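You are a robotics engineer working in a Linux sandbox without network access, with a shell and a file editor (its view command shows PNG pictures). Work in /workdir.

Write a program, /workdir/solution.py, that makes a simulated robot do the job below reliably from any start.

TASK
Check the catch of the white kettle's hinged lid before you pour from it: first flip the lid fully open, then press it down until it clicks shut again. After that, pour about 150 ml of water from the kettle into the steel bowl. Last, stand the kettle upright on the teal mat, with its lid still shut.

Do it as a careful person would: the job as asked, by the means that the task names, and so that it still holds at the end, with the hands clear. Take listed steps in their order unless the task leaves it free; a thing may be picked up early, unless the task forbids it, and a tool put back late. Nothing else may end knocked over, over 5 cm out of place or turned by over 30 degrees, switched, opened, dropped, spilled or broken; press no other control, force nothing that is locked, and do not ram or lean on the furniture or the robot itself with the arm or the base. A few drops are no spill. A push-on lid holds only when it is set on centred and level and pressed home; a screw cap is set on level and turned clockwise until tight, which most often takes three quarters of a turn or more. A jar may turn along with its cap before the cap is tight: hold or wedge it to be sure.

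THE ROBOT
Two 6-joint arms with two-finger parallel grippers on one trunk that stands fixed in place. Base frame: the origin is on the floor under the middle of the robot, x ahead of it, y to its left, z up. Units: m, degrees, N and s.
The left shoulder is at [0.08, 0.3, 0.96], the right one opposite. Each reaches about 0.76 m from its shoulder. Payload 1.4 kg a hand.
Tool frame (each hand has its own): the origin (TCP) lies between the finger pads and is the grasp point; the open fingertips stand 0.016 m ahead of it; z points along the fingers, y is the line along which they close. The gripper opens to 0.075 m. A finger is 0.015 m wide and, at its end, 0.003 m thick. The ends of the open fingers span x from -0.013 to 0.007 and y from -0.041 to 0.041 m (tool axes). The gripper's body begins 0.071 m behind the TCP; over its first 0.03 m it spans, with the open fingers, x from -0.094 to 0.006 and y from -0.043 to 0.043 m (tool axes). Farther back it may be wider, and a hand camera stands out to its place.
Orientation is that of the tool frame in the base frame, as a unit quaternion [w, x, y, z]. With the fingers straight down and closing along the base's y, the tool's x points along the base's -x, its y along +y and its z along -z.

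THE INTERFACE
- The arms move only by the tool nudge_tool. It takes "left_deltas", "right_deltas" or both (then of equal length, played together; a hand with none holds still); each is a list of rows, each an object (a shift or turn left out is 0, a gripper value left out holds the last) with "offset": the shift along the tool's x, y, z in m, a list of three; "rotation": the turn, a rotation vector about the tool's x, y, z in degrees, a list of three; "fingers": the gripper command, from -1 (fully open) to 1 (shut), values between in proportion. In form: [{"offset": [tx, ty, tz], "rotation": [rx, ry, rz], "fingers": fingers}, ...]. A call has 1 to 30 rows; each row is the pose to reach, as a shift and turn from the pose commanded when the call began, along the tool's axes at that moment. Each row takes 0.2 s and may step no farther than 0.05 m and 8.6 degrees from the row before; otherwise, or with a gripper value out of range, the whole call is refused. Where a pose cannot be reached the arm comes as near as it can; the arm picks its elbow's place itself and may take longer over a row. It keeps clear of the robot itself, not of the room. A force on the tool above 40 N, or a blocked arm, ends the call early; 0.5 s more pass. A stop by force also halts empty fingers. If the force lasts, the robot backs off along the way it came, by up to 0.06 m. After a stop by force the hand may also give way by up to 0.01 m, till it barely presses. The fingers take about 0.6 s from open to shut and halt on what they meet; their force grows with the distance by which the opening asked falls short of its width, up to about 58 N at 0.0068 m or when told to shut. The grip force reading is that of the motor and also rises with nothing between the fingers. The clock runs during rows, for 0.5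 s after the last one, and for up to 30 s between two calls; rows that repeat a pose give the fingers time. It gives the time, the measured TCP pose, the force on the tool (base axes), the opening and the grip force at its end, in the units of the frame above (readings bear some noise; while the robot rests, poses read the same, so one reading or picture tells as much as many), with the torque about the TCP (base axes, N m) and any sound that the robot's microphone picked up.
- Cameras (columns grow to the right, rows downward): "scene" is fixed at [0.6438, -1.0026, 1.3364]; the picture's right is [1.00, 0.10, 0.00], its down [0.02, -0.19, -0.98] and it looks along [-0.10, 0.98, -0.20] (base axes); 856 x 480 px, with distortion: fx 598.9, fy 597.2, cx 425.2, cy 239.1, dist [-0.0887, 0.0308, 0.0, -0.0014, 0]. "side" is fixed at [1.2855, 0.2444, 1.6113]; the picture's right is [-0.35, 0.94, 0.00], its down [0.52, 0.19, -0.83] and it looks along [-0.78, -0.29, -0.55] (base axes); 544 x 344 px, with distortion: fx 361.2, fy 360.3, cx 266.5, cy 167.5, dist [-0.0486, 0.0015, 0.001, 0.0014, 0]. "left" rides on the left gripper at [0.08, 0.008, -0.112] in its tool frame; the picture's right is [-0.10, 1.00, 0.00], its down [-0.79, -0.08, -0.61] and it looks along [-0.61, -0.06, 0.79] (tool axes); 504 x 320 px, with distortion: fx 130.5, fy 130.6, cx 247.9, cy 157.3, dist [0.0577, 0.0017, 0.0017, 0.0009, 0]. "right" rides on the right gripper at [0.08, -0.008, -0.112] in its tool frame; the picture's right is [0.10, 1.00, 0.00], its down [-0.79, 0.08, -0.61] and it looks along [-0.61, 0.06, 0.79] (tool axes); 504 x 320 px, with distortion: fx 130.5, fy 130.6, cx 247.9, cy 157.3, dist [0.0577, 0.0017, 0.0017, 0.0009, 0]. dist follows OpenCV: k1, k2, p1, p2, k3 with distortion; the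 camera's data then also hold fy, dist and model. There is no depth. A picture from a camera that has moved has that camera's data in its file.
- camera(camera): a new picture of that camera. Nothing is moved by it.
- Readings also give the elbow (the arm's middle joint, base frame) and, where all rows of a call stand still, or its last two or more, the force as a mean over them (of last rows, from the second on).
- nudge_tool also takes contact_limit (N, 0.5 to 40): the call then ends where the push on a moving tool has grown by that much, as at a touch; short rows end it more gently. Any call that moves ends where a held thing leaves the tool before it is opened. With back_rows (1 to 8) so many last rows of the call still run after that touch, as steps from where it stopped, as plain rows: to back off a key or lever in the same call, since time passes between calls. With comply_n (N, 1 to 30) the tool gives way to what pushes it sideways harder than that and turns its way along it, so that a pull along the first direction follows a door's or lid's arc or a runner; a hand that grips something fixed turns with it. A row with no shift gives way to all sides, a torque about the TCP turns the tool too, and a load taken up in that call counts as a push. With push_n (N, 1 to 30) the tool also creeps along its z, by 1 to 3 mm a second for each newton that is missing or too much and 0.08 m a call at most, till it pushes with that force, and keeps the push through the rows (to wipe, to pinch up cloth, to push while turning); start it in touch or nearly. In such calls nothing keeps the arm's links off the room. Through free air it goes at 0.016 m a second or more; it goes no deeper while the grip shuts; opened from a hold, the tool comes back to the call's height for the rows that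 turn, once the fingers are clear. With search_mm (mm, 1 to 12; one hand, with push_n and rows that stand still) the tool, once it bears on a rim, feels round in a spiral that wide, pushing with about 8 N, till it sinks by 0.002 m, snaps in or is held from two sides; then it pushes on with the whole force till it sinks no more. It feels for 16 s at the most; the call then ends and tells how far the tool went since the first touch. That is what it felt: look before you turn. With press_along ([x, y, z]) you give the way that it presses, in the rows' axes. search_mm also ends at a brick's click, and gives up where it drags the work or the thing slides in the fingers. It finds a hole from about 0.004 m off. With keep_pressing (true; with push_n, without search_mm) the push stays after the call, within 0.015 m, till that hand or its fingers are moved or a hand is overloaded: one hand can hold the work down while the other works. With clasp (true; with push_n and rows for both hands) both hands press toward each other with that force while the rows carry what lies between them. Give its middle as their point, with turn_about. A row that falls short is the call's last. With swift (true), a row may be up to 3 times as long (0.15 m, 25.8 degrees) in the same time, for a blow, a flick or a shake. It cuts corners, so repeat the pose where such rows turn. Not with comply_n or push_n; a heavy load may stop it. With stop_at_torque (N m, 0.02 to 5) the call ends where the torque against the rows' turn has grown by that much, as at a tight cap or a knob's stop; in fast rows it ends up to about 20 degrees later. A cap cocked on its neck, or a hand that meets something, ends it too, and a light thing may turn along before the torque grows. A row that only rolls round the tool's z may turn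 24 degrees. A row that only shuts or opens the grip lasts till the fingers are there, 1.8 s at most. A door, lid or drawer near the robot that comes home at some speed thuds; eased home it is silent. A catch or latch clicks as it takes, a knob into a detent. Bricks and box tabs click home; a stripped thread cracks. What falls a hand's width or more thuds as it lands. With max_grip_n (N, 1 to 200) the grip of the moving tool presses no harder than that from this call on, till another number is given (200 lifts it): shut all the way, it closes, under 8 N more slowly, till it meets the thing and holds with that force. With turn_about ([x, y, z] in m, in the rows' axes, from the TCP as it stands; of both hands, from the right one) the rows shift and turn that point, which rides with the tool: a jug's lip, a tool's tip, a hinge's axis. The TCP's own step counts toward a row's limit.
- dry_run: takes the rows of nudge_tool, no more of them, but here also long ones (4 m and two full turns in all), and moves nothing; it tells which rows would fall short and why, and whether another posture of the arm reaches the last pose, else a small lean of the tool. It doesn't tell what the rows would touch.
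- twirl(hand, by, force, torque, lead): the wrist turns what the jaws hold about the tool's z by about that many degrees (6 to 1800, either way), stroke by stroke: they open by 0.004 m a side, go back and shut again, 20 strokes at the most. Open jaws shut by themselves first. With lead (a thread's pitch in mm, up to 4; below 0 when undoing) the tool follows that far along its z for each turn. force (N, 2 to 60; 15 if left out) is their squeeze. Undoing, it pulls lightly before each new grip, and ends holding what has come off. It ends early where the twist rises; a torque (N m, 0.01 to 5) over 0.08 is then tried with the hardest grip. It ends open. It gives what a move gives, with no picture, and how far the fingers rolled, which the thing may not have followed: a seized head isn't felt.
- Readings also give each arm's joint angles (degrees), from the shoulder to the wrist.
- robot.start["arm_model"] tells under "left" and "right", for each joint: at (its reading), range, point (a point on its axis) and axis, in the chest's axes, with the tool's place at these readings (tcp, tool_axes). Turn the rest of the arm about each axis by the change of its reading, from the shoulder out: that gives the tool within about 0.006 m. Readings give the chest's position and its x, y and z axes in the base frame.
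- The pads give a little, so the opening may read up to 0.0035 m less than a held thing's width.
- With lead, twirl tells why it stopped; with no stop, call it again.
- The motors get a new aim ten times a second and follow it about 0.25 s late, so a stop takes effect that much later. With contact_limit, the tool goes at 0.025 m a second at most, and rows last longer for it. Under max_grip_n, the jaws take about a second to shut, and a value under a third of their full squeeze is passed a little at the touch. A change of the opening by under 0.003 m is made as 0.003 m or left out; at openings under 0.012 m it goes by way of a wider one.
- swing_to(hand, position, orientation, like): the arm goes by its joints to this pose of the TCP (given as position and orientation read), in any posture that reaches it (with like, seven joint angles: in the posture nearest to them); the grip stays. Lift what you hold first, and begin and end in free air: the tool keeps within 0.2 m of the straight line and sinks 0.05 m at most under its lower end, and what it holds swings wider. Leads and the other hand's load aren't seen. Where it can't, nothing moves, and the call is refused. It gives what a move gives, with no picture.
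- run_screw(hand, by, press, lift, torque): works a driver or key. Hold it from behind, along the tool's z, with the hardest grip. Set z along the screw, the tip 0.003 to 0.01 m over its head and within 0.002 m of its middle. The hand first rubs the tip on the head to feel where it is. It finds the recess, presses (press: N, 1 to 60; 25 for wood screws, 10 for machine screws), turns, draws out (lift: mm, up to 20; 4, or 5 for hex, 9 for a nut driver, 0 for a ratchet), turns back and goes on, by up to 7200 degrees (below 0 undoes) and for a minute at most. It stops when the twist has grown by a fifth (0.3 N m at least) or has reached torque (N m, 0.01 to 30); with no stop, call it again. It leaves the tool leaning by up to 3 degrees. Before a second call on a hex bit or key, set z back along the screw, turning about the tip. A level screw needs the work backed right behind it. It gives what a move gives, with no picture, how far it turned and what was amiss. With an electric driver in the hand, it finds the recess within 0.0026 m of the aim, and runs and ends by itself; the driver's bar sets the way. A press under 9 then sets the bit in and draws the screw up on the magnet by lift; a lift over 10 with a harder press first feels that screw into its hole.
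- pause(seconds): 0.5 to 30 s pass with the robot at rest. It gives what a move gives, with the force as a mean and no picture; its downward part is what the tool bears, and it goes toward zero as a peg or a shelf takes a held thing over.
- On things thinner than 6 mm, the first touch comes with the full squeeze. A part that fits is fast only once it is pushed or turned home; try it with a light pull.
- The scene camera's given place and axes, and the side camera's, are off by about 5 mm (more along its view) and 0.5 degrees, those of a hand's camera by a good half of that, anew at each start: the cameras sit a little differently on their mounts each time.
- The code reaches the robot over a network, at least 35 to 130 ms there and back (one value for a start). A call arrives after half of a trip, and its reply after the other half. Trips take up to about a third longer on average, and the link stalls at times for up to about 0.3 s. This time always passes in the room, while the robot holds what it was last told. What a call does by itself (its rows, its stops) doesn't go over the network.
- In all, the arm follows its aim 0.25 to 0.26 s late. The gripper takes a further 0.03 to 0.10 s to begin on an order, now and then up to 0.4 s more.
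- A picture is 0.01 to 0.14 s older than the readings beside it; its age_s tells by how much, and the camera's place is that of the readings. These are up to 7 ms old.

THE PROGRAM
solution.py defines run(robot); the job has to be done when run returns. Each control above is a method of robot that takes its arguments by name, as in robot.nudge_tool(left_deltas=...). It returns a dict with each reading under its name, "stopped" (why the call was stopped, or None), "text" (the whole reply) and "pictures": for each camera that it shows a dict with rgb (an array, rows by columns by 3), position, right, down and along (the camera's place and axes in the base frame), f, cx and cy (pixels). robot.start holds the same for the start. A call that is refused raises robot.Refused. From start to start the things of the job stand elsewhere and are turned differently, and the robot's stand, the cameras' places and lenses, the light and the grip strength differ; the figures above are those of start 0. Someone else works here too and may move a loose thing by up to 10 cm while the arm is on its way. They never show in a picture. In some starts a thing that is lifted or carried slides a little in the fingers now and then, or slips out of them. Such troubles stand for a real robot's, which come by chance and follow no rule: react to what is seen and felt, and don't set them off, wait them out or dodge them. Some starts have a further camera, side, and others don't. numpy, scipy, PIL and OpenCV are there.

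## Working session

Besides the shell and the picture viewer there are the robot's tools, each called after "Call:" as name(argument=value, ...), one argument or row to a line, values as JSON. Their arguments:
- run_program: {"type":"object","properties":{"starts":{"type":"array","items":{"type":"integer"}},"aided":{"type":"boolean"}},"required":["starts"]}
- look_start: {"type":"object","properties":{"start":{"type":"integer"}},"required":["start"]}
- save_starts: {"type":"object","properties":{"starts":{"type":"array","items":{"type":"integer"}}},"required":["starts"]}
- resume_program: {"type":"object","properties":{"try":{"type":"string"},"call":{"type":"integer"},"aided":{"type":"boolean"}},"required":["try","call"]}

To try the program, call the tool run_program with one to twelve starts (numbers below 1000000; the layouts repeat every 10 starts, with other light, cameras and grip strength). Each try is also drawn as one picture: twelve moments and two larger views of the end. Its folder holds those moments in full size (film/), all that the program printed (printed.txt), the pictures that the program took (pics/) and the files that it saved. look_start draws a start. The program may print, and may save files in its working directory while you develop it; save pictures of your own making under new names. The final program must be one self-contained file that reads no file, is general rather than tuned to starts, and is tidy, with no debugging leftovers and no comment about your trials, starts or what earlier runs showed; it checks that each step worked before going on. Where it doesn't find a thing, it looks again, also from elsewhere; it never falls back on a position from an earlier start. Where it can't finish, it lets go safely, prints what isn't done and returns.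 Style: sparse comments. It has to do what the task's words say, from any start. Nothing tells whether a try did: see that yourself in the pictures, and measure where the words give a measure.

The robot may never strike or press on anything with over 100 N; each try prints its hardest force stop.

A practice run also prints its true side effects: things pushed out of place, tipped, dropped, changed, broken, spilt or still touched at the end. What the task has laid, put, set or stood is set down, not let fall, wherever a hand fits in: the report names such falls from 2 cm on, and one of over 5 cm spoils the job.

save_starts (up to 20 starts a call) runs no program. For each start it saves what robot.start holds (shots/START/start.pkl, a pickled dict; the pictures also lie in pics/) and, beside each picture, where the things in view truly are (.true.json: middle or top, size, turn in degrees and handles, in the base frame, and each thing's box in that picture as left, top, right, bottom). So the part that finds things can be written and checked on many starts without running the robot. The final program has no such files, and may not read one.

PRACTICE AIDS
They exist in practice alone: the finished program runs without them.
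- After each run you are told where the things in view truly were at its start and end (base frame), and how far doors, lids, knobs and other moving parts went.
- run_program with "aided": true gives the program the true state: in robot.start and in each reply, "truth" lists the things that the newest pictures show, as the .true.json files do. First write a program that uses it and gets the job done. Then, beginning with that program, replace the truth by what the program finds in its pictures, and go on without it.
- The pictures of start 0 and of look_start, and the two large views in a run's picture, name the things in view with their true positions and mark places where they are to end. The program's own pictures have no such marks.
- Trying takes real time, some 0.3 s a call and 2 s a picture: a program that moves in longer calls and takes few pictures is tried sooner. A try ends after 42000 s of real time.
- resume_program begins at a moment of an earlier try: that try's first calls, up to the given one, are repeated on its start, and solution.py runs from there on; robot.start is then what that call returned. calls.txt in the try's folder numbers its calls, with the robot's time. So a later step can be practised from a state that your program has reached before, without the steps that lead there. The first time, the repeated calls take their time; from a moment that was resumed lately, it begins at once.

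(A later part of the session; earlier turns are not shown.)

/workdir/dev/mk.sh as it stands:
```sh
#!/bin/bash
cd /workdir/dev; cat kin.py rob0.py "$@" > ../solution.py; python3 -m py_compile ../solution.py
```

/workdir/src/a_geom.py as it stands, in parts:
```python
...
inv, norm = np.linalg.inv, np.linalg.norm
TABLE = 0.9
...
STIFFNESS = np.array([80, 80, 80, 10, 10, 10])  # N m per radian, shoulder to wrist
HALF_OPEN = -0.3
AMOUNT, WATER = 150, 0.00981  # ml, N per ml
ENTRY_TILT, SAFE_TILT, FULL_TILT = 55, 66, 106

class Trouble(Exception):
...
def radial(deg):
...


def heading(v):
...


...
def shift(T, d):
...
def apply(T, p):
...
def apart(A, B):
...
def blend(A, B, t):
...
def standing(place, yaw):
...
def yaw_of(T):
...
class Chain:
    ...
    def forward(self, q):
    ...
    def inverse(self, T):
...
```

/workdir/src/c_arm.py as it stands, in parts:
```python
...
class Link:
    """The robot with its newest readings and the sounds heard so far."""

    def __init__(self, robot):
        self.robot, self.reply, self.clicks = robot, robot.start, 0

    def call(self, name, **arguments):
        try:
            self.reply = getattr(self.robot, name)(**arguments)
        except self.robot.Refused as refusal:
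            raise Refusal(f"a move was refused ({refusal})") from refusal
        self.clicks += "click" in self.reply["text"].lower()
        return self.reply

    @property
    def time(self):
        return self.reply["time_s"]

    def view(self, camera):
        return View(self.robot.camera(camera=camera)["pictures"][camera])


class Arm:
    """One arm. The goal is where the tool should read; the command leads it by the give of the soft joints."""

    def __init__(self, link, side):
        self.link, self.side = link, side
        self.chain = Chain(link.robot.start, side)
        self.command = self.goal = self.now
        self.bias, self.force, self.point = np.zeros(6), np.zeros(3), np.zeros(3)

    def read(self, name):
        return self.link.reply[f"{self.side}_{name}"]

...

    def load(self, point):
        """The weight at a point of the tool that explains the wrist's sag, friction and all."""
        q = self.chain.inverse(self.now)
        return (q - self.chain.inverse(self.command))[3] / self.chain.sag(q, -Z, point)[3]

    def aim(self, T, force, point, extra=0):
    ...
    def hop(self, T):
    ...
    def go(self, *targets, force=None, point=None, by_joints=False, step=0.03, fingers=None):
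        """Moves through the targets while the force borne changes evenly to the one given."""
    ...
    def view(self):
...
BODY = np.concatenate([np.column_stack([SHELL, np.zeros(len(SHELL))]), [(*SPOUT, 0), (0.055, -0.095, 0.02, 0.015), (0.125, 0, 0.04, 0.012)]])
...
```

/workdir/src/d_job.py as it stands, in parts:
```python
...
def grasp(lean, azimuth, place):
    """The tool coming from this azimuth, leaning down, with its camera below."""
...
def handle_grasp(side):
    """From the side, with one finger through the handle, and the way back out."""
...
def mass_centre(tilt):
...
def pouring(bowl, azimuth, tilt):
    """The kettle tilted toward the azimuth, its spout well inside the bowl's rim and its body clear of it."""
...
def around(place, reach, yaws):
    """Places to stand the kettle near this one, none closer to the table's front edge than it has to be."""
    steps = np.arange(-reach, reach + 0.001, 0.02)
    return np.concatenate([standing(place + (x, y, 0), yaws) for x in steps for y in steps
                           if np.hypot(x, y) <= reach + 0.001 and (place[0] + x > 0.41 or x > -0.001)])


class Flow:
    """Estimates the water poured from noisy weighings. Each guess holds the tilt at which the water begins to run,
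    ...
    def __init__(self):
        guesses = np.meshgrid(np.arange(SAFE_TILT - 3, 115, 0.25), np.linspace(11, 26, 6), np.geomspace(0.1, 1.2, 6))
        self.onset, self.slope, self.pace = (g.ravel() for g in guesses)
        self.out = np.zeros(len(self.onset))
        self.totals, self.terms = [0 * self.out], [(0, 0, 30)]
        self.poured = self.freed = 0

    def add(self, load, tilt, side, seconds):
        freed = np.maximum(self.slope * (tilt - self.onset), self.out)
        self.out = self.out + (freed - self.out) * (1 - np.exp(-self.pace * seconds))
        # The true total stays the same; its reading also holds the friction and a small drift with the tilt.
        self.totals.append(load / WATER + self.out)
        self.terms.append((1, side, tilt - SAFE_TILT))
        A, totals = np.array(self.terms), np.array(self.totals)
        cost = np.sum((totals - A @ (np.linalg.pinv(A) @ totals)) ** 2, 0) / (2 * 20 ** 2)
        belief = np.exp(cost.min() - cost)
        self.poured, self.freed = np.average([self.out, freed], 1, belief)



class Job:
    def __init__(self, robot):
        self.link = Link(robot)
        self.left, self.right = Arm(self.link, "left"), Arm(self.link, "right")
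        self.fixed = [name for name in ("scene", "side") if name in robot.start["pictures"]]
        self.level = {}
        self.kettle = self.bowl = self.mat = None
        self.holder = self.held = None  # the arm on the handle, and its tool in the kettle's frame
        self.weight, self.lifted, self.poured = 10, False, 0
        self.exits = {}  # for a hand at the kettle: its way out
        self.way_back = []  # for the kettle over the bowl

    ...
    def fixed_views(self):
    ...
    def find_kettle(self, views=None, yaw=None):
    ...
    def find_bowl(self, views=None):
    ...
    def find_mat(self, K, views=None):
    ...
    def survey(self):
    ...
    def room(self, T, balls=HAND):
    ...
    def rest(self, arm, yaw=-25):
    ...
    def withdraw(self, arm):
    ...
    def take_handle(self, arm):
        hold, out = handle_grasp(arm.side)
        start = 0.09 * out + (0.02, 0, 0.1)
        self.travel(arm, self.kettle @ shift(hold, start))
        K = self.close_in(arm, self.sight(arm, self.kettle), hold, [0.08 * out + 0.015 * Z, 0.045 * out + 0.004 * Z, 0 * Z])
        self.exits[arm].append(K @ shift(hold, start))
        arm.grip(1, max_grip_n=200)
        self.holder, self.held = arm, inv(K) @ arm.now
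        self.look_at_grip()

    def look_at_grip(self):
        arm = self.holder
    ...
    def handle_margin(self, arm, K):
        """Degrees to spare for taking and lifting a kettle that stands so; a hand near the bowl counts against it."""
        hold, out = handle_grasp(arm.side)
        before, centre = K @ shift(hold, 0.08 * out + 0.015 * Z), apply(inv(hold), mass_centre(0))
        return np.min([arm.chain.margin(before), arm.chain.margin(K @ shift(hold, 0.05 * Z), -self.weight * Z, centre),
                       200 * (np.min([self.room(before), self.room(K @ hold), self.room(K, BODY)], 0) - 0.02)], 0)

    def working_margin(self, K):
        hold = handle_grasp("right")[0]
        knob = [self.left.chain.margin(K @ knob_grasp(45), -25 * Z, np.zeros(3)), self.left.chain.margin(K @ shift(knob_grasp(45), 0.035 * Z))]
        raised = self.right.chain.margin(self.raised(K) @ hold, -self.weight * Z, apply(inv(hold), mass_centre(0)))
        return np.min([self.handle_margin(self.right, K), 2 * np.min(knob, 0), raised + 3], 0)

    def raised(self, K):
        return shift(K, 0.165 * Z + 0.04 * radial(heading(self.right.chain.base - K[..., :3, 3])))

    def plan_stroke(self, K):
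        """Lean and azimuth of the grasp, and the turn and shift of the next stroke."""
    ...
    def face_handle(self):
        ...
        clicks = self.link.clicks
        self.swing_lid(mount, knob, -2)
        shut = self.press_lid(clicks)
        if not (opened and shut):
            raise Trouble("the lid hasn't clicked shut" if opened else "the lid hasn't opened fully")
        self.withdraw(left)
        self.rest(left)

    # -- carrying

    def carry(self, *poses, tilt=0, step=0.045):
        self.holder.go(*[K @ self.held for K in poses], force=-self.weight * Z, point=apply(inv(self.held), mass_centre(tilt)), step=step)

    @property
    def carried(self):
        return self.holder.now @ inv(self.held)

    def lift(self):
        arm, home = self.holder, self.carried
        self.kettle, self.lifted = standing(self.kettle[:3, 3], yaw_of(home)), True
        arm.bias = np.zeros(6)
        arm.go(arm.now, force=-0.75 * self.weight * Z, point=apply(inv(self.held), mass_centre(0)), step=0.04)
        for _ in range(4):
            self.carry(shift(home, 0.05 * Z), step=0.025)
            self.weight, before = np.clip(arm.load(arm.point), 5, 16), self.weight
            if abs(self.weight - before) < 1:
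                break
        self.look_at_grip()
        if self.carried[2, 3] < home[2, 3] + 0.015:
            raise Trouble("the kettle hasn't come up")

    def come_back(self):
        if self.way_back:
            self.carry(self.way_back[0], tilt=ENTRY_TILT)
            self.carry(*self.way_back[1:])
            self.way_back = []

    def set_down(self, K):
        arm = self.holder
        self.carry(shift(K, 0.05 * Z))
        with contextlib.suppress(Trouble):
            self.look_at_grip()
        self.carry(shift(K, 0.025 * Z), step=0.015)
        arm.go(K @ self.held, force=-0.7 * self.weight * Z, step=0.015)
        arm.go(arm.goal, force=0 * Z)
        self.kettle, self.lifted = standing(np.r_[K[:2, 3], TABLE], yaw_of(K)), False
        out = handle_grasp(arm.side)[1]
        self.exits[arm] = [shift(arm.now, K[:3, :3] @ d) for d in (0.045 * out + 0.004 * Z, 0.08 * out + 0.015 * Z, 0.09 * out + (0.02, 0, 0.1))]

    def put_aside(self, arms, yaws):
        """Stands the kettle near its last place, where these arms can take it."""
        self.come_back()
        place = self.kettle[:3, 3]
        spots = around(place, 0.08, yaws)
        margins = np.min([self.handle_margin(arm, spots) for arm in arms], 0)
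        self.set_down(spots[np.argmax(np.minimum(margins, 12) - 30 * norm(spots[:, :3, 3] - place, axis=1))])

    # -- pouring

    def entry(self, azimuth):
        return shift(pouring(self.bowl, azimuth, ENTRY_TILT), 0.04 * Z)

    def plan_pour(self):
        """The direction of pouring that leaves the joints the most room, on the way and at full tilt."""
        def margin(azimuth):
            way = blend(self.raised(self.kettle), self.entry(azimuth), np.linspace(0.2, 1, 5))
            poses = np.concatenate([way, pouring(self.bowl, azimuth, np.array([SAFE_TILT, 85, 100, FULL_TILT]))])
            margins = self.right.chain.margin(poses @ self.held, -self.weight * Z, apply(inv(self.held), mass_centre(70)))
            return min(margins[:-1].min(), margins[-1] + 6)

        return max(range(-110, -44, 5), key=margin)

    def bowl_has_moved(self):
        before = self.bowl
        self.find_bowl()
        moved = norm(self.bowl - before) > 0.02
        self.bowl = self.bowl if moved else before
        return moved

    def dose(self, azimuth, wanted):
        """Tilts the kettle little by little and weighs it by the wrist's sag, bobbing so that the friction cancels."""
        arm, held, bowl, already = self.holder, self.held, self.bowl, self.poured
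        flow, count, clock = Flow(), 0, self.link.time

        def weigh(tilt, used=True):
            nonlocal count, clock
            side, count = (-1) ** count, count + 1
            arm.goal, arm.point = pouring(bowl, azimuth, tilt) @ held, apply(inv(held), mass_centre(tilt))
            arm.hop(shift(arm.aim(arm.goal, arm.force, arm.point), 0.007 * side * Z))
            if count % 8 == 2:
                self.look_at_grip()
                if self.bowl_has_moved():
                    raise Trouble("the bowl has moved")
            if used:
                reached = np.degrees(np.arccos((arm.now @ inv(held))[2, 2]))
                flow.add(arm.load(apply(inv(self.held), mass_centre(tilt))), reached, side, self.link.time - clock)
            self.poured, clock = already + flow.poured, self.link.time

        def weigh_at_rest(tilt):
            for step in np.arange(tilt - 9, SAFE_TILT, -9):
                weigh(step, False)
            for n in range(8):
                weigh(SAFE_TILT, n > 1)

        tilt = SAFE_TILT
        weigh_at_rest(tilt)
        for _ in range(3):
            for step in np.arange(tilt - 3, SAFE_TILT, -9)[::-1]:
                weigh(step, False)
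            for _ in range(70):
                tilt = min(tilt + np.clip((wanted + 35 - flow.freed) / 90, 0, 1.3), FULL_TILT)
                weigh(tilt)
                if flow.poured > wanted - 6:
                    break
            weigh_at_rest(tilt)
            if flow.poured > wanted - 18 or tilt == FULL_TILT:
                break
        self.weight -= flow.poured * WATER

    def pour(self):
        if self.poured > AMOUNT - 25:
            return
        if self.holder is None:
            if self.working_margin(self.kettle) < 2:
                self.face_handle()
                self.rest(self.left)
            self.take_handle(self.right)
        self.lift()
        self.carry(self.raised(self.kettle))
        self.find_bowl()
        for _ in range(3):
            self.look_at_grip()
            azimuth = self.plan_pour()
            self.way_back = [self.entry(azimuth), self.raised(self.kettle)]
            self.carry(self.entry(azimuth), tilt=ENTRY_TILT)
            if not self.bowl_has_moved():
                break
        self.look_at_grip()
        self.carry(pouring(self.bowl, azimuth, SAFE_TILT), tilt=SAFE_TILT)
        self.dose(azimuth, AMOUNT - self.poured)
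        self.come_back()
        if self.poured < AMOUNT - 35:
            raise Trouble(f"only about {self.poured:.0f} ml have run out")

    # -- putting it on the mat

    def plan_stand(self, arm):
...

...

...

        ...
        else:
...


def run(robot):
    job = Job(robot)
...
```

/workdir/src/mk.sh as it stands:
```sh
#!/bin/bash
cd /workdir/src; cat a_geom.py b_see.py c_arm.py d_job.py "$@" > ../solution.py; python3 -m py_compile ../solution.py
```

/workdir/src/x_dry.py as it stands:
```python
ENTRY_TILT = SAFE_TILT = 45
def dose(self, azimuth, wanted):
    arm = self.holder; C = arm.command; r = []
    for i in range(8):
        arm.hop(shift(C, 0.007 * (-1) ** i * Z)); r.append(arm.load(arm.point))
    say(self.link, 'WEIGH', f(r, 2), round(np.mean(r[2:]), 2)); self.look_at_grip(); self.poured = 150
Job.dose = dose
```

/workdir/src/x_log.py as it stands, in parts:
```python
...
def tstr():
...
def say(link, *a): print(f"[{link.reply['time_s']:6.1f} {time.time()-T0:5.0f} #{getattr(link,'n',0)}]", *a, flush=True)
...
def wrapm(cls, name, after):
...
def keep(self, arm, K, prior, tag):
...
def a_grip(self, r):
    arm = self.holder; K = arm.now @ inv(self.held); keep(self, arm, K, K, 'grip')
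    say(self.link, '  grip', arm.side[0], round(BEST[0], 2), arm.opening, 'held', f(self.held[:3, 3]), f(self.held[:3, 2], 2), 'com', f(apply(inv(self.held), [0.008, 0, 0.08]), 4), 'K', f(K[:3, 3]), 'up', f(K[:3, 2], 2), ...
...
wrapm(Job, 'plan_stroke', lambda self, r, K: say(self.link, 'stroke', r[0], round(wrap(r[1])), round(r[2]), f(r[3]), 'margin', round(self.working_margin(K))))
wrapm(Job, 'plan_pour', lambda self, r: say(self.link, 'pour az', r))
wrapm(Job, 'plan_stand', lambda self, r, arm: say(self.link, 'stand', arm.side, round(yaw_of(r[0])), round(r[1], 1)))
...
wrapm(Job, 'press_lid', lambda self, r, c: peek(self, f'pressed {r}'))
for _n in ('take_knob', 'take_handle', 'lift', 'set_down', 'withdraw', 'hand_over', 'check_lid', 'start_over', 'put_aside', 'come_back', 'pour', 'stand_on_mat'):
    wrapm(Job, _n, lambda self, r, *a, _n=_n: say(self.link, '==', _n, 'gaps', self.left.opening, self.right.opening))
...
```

```bash
cd /workdir/src; python3 - <<'EOF'
c=open('c_arm.py').read()
c=c.replace('''        self.bias, self.force, self.point = np.zeros(6), np.zeros(3), np.zeros(3)

''','''        self.bias, self.force, self.point = np.zeros(6), np.zeros(3), np.zeros(3)
        self.error = np.zeros(6)  # the true joint angles less their readings

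''')
c=c.replace('''    def load(self, point):''','''    @property
    def truly(self):
        return self.chain.forward(self.chain.inverse(self.now) + self.error)

    def as_read(self, T):
        return self.chain.forward(self.chain.inverse(T) - self.error)

    def calibrate(self, held, place):
        """Estimates the joints' errors from a thing in the hand that is known to stand upright at this place."""
        K = self.chain.forward(self.chain.inverse(self.now) + np.eye(7, 6, -1)) @ inv(held)
        misfit = np.column_stack([(K[:, :3, 3] - place) / [0.008, 0.008, 0.003], K[:, :2, 2] / 0.02])
        J = misfit[1:] - misfit[0]
        self.error = -np.linalg.solve(J @ J.T + np.diag(JOINT_SPREAD ** -2), J @ misfit[0])

    def load(self, point):''')
open('c_arm.py','w').write(c)

g=open('a_geom.py').read()
g=g.replace('''HALF_OPEN = -0.3
''','''JOINT_SPREAD = np.array([1.5, 2.5, 2.5, 3, 3, 5])  # degrees by which their readings may be off
HALF_OPEN = -0.3
''').replace("55, 66, 106","55, 64, 110")
open('a_geom.py','w').write(g)

s=open('d_job.py').read()
def rep(a,b):
    global s
    assert s.count(a)==1,a
    s=s.replace(a,b)
rep('''    """Places to stand the kettle near this one, none closer to the table's front edge than it has to be."""''','''    """Places to stand the kettle near this one, clear of the table's front edge."""''')
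rep('''(place[0] + x > 0.41 or x > -0.001)])''','''place[0] + x > min(0.42, place[0] + reach - 0.01)])''')
rep('''        self.weight, self.lifted, self.poured = 10, False, 0''','''        self.weight, self.lifted, self.poured = 11, False, 0''')
rep('''        hold, out = handle_grasp(arm.side)
        start = 0.09 * out''','''        if self.handle_margin(arm, self.kettle) < -1:
            raise Trouble("the handle is out of reach")
        hold, out = handle_grasp(arm.side)
        start = 0.09 * out''')
rep('''        self.holder, self.held = arm, inv(K) @ arm.now
        self.look_at_grip()
''','''        self.holder, self.held = arm, inv(K) @ arm.now
        self.look_at_grip()
        arm.calibrate(self.held, self.kettle[:3, 3])
''')
rep('''arm.chain.margin(K @ shift(hold, 0.05 * Z), -self.weight * Z, centre),''','''arm.chain.margin(K @ shift(hold, LOW * Z), -self.weight * Z, centre),''')
rep('''self.right.chain.margin(self.raised(K) @ hold,''','''self.right.chain.margin(self.right.raised(K, HIGH) @ hold,''')
rep('''    def raised(self, K):
        return shift(K, 0.165 * Z + 0.04 * radial(heading(self.right.chain.base - K[..., :3, 3])))

''','')
a=s.index("    # -- carrying"); b=s.index("def run(robot):")
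s=s[:a]+'''    # -- carrying

    @property
    def carried(self):
        return self.holder.truly @ inv(self.held)

    def carry(self, *poses, tilt=0, share=1, step=0.045):
        """Takes the kettle through these poses, bearing this share of its weight in the end."""
        self.holder.go(*[self.holder.as_read(K @ self.held) for K in poses], force=-share * self.weight * Z,
                       point=apply(inv(self.held), mass_centre(tilt)), step=step)

    def check_grip(self):
        self.look_at_grip()
        distance, angle = apart(self.held, handle_grasp(self.holder.side)[0])
        if distance > 0.016 or angle > 13:
            raise Trouble("the kettle has slid in the fingers")

    def lift(self):
        self.look_at_grip()
        home, self.holder.bias = self.carried, np.zeros(6)
        self.kettle, self.lifted = standing(self.kettle[:3, 3], yaw_of(home)), True
        self.carry(home, share=0.75, step=0.04)
        self.carry(shift(home, 0.06 * Z), step=0.025)
        self.check_grip()

    def come_back(self):
        if self.way_back:
            self.carry(self.way_back[0], tilt=ENTRY_TILT)
            self.carry(self.way_back[1])
            self.way_back = []

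    def bring_over(self, K):
        """Carries the kettle well above the table and comes down to just over this place."""
        arm = self.holder
        with contextlib.suppress(Trouble):
            self.look_at_grip()
        here = standing(np.r_[self.carried[:2, 3], TABLE], yaw_of(self.carried))
        way = [arm.raised(T, 0.1) for T in (here, K)] if apart(here, K)[0] > 0.04 else []
        self.carry(*way[int(self.carried[2, 3] > TABLE + 0.09):], shift(K, LOW * Z))

    def set_down(self, K):
        arm = self.holder
        self.carry(shift(K, 0.02 * Z), step=0.015)
        self.carry(K, share=0.7, step=0.015)
        self.carry(K, share=0, step=0.025)
        self.kettle, self.lifted = standing(np.r_[K[:2, 3], TABLE], yaw_of(K)), False
        out = handle_grasp(arm.side)[1]
        self.exits[arm] = [shift(arm.now, K[:3, :3] @ d) for d in (0.045 * out + 0.004 * Z, 0.08 * out + 0.015 * Z, 0.09 * out + (0.02, 0, 0.1))]

    def put_aside(self, arms, yaws):
        """Stands the kettle near its last place, where these arms can take it."""
        self.come_back()
        place = self.kettle[:3, 3]
        spots = around(place, 0.08, yaws)
        margins = np.min([self.handle_margin(arm, spots) for arm in arms], 0)
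        distance, angle = apart(spots, self.kettle)
        spot = spots[np.argmax(np.minimum(margins, 12) - 60 * distance - 0.02 * angle)]
        self.bring_over(spot)
        self.set_down(spot)

    # -- pouring

    def entry(self, azimuth):
        return shift(pouring(self.bowl, azimuth, ENTRY_TILT), 0.04 * Z)

    def plan_pour(self):
        """The direction of pouring that leaves the joints the most room, on the way and at full tilt."""
        def margin(azimuth):
            way = blend(self.right.raised(self.kettle, HIGH), self.entry(azimuth), np.linspace(0.2, 1, 5))
            poses = np.concatenate([way, pouring(self.bowl, azimuth, np.array([SAFE_TILT, 85, 100]))])
            return self.right.chain.margin(poses @ self.held, -self.weight * Z, apply(inv(self.held), mass_centre(70))).min()

        return max(range(-110, -44, 5), key=margin)

    def bowl_has_moved(self):
        before = self.bowl
        self.find_bowl()
        moved = norm(self.bowl - before) > 0.02
        self.bowl = self.bowl if moved else before
        return moved

    def dose(self, azimuth, wanted):
        """Tilts the kettle little by little and weighs it by the wrist's sag, bobbing so that the friction cancels."""
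        arm, held, already = self.holder, self.held, self.poured
        flow, count, clock = Flow(), 0, self.link.time

        def bob(tilt, weigh=True):
            nonlocal count, clock
            side, count = (-1) ** count, count + 1
            arm.goal, arm.point = arm.as_read(pouring(self.bowl, azimuth, tilt) @ held), apply(inv(held), mass_centre(tilt))
            arm.hop(shift(arm.aim(arm.goal, arm.force, arm.point), 0.007 * side * Z))
            if count % 8 == 2:
                self.check_grip()
                if self.bowl_has_moved():
                    raise Trouble("the bowl has moved")
            if weigh:
                reached = np.degrees(np.arccos((arm.truly @ inv(held))[2, 2]))
                flow.add(arm.load(apply(inv(self.held), mass_centre(tilt))), reached, side, self.link.time - clock)
            self.poured, clock = already + flow.poured, self.link.time

        def weigh_at_rest(tilt):
            for step in np.arange(tilt - 9, SAFE_TILT, -9):
                bob(step, False)
            for n in range(8):
                bob(SAFE_TILT, n > 1)

        tilt = SAFE_TILT
        weigh_at_rest(tilt)
        for _ in range(3):
            for step in np.arange(tilt - 3, SAFE_TILT, -9)[::-1]:
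                bob(step, False)
            for _ in range(70):
                tilt = min(tilt + np.clip((wanted + 35 - flow.freed) / 90, 0, 1.3), FULL_TILT)
                bob(tilt)
                if flow.poured > wanted - 6:
                    break
            weigh_at_rest(tilt)
            if flow.poured > wanted - 18 or tilt == FULL_TILT:
                break
        self.weight = flow.load

    def pour(self):
        arm = self.right
        if self.poured > AMOUNT - 25:
            return
        if self.holder is None:
            if self.working_margin(self.kettle) < 2:
                self.face_handle()
                self.rest(self.left)
            self.take_handle(arm)
        self.lift()
        self.carry(arm.raised(self.kettle, HIGH))
        self.find_bowl()
        for _ in range(3):
            self.check_grip()
            azimuth = self.plan_pour()
            self.way_back = [self.entry(azimuth), arm.raised(self.kettle, HIGH)]
            self.carry(self.entry(azimuth), tilt=ENTRY_TILT)
            if not self.bowl_has_moved():
                break
        self.check_grip()
        self.carry(pouring(self.bowl, azimuth, SAFE_TILT), tilt=SAFE_TILT)
        self.dose(azimuth, AMOUNT - self.poured)
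        self.come_back()
        if self.poured < AMOUNT - 35:
            raise Trouble(f"only about {self.poured:.0f} ml have run out")

    # -- putting it on the mat

    def plan_stand(self, arm):
        """The best pose on the mat for this arm, and its margin. Gives up a little of the centring for reach."""
        inward = radial(heading(arm.chain.base - self.mat))
        spots = np.concatenate([standing(self.mat + d * inward, np.arange(130, 260, 5)) for d in (0, 0.01, 0.02, 0.03)])
        margins = self.handle_margin(arm, spots)
        offsets = norm(spots[:, :3, 3] - self.mat, axis=1)
        best = np.argmax(np.minimum(margins, 0.02 * margins) - 200 * offsets)
        return spots[best], margins[best] - 1000 * offsets[best]

    def pass_to(self, arm):
        """Has the kettle lifted by this arm, by way of the table if the other one holds it or is nearer."""
        other = self.left if arm is self.right else self.right
        if self.holder is None and self.handle_margin(arm, self.kettle) < 1:
            self.take_handle(other)
            self.lift()
        if self.holder is other:
            self.put_aside([arm, other], np.arange(180, 226, 5))
            self.withdraw(other)
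            self.rest(other)
            self.find_kettle(yaw=yaw_of(self.kettle))
        if self.holder is None:
            self.take_handle(arm)
            self.lift()

    def off_centre(self):
        views = self.fixed_views()
        self.find_kettle(views, yaw_of(self.kettle))
        self.find_mat(self.kettle, views)
        return (self.mat - self.kettle[:3, 3]) * [1, 1, 0]

    def stand_on_mat(self):
        self.find_mat(self.carried if self.holder else self.kettle)
        arm = max((self.left, self.right), key=lambda arm: min(self.plan_stand(arm)[1], 4) + (arm is self.holder))
        self.pass_to(arm)
        correction = np.zeros(3)
        for tolerance in (0.016, 0.02, 0.025, 0.03):
            mat, (spot, _) = self.mat, self.plan_stand(arm)
            if self.handle_margin(arm, spot) < -6:
                raise Trouble("the mat is out of reach")
            self.bring_over(shift(spot, correction))
            self.find_mat(self.carried)
            if norm(self.mat - mat) > 0.02:
                continue
            self.set_down(shift(spot, correction))
            miss = self.off_centre() + (spot[:3, 3] - mat)
            if norm(miss) < tolerance:
                break
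            correction = np.clip(correction + miss, -0.03, 0.03)
            self.lift()
        else:
            raise Trouble("the kettle doesn't come to the middle of the mat")
        self.withdraw(arm)
        self.rest(arm)
        if norm(self.off_centre()) > 0.05:
            raise Trouble("the kettle doesn't stand on the mat")


'''+s[b:]
rep('''        self.poured = self.freed = 0

''','''        self.poured = self.freed = self.load = 0

''')
rep('''        self.poured, self.freed = np.average([self.out, freed], 1, belief)
''','''        self.poured, self.freed, total = np.average([self.out, freed, totals[1:].mean(0)], 1, belief)
        self.load = (total - self.poured) * WATER
''')
open('d_job.py','w').write(s)
c=open('c_arm.py').read()
c=c.replace('''    def load(self, point):''','''    def raised(self, K, height):
        """This pose higher up, and drawn in so that it stays within reach."""
        return shift(K, height * Z + 0.45 * (height - LOW) * radial(heading(self.chain.base - K[..., :3, 3])))

    def load(self, point):''')
open('c_arm.py','w').write(c)
g=open('a_geom.py').read()
g=g.replace('''AMOUNT, WATER''','''LOW, HIGH = 0.045, 0.165  # heights at which the kettle is carried
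AMOUNT, WATER''')
open('a_geom.py','w').write(g)
x=open('x_log.py').read()
x=x.replace("'hand_over', ","'pass_to', 'bring_over', ")
x=x.replace("arm = self.holder; K = arm.now @ inv(self.held); keep(self, arm, K, K, 'grip')","arm = self.holder; K = arm.now @ inv(self.held); keep(self, arm, K, K, 'grip'); K = self.carried")
x=x.replace("wrapm(Job, 'plan_pour'","wrapm(Job, 'check_grip', lambda *a: None)\nwrapm(Arm, 'calibrate', lambda self, *a: say(self.link, 'calibrated', f(self.error, 1)))\nwrapm(Job, 'plan_pour'")
x=x.replace("""for _n in ('take_knob',""","""_over = Job.bring_over
def bring_over(self, K): _over(self, K); self.link.view('scene'); say(self.link, 'over', f(K[:3, 3]), 'carried', f(self.carried[:3, 3]), tstr())
Job.bring_over = bring_over
for _n in ('take_knob',""")
open('x_log.py','w').write(x)
EOF
./mk.sh x_log.py x_dry.py; cat > ../dev/t_job.py <<'EOF'
import sys; sys.path.insert(0,'/workdir/dev')
for f in ('a_geom.py','b_see.py','c_arm.py','d_job.py'): exec(open('/workdir/src/'+f).read())
from common import *
import time
class Fake:
    class Refused(Exception): pass
    def __init__(s,st): s.start=st
    def camera(s,camera): return s.start
for s in range(10):
    st,th=load(s); j=Job(Fake(st)); t0=time.time(); j.survey(); j.find_mat(j.kettle); t1=time.time()
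    K=j.kettle
    for i in range(6):
        m=j.working_margin(K)
        if m>6: break
        lean,az,sw,way=j.plan_stroke(K); K=standing(K[:3,3]+way,yaw_of(K)+sw)
    j.kettle=K; j.held=handle_grasp('right')[0]; az=j.plan_pour()
    c=apply(inv(j.held),mass_centre(70)); ts=np.array([55,66,85,100,106]); mp=j.right.chain.margin(pouring(j.bowl,az,ts)@j.held,-10*Z,c)
    j.right.goal=shift(K,0.05*Z)@j.held; way=j.right.way([j.right.raised(K,HIGH)@j.held, j.entry(az)@j.held]+[pouring(j.bowl,az,t)@j.held for t in (66,100)])
    print(s,i,'final',K[:2,3].round(3),round(yaw_of(K)),round(m,1),'pour',az,mp.round(),'way',j.right.chain.margin(way,-10*Z,c).reshape(-1,20).min(1).round(),'room',j.room(way@inv(j.held),BODY).min().round(3))
    j.weight=9.5
    for a in (j.left,j.right):
        sp,m=j.plan_stand(a); h=handle_grasp(a.side)[0]; K0=standing(K[:3,3],200) if a is j.left else K
        a.goal=shift(K0,0.06*Z)@h; way=a.way([a.raised(K0,.1)@h,a.raised(sp,.1)@h,shift(sp,LOW*Z)@h,sp@h])
        print('     ',a.side,round(yaw_of(sp)),round(m,1),(sp[:3,3]-j.mat).round(3),a.chain.margin(way,-10*Z,c).reshape(-1,20).min(1).round(),j.room(way).min().round(3),j.room(way@inv(h),BODY).min().round(3))
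EOF
python3 ../dev/t_job.py
```

```text
0 2 final [0.453 0.129] 140 16.2 pour -95 [19. 22. 26. 10.  4.] way [21. 12. 12. 10.] room 0.049
      left -150 5.5 [0. 0. 0.] [35.  5.  5.  6.] 0.106 0.125
      right 150 -21.7 [-0.018 -0.009  0.   ] [25. -3. -2. -1.] 0.069 0.117
1 2 final [0.468 0.173] 155 19.0 pour -90 [19. 22. 26. 10.  4.] way [20. 12. 12. 10.] room 0.049
      left -165 12.5 [0. 0. 0.] [24. 12. 12. 13.] 0.088 0.114
      right 145 1.7 [0. 0. 0.] [23.  2.  2.  3.] 0.069 0.107
2 0 final [0.484 0.246] -175 11.5 pour -70 [18. 20. 23.  9.  2.] way [10. 10. 11.  9.] room 0.049
      left -160 14.3 [0. 0. 0.] [ 9. 10. 14. 15.] 0.091 0.118
      right -165 -11.4 [0. 0. 0.] [ 14. -12. -11. -12.] -0.004 0.109
3 0 final [0.462 0.148] 170 17.6 pour -75 [17. 18. 21.  9.  1.] way [25.  9.  9.  9.] room 0.049
      left -150 3.0 [0. 0. 0.] [30.  3.  3.  4.] 0.041 0.066
      right 145 -29.3 [-0.027 -0.013  0.   ] [29. -0.  0.  1.] 0.052 0.056
4 3 final [0.428 0.073] 140 16.9 pour -105 [19. 22. 26. 10.  3.] way [29. 12. 12. 10.] room 0.049
      left -155 3.3 [0. 0. 0.] [41.  3.  3.  4.] 0.089 0.114
      right 130 13.6 [0. 0. 0.] [33. 13. 13. 14.] 0.131 0.122
5 1 final [0.439 0.09 ] 140 15.0 pour -95 [19. 23. 26. 11.  5.] way [27. 12. 12. 11.] room 0.043
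      left -155 3.7 [0. 0. 0.] [41.  3.  3.  4.] 0.042 0.051
      right 130 -2.4 [0. 0. 0.] [31.  2.  2.  3.] 0.052 0.046
6 1 final [0.488 0.229] 165 14.6 pour -100 [19. 22. 26. 11.  5.] way [12. 11. 12. 11.] room 0.049
      left -140 9.2 [0. 0. 0.] [12.  9.  9. 10.] 0.198 0.213
      right -165 -11.4 [0. 0. 0.] [ 15. -12. -11. -11.] 0.121 0.231
7 1 final [0.424 0.18 ] 150 23.0 pour -95 [19. 23. 26. 11.  5.] way [20. 12. 12. 11.] room 0.049
      left -145 17.7 [0. 0. 0.] [23. 17. 17. 18.] 0.139 0.156
      right 160 -32.7 [-0.025 -0.016  0.   ] [24. -4. -3. -2.] 0.077 0.143
8 1 final [0.459 0.243] 165 15.3 pour -70 [18. 20. 23.  9.  2.] way [12. 11. 11.  9.] room 0.049
      left -135 16.0 [0. 0. 0.] [ 8. 11. 15. 17.] 0.116 0.137
      right -160 -11.3 [0. 0. 0.] [ 15. -12. -11. -11.] 0.046 0.157
9 1 final [0.486 0.188] 170 14.3 pour -50 [15. 14. 12.  6. -2.] way [19.  7.  7.  6.] room 0.049
      left -155 19.5 [0. 0. 0.] [20. 18. 19. 20.] 0.123 0.132
      right -160 -11.3 [0. 0. 0.] [ 22. -12. -11. -11.] 0.02 0.115
```

```bash
cd /workdir/src; sed -i 's/return spots\[best\], margins\[best\] - 1000 \* offsets\[best\]/return spots[best], margins[best] - 200 * offsets[best]/' d_job.py; cat >> x_log.py <<'EOF'
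_run = run
def run(robot):
    import io
    real = sys.stdout; buf = open('log.txt', 'w', buffering=1); sys.stdout = buf
    try: _run(robot)
    finally:
        sys.stdout = real; buf.close()
        print(''.join(l[:110].rstrip() + '\n' for l in open('log.txt') if any(k in l for k in ('Trying', 'Not done', 'WEIGH', 'DOSE', 'DISC'))), end='')
EOF
./mk.sh x_log.py x_dry.py
```

```text
(no output)
```

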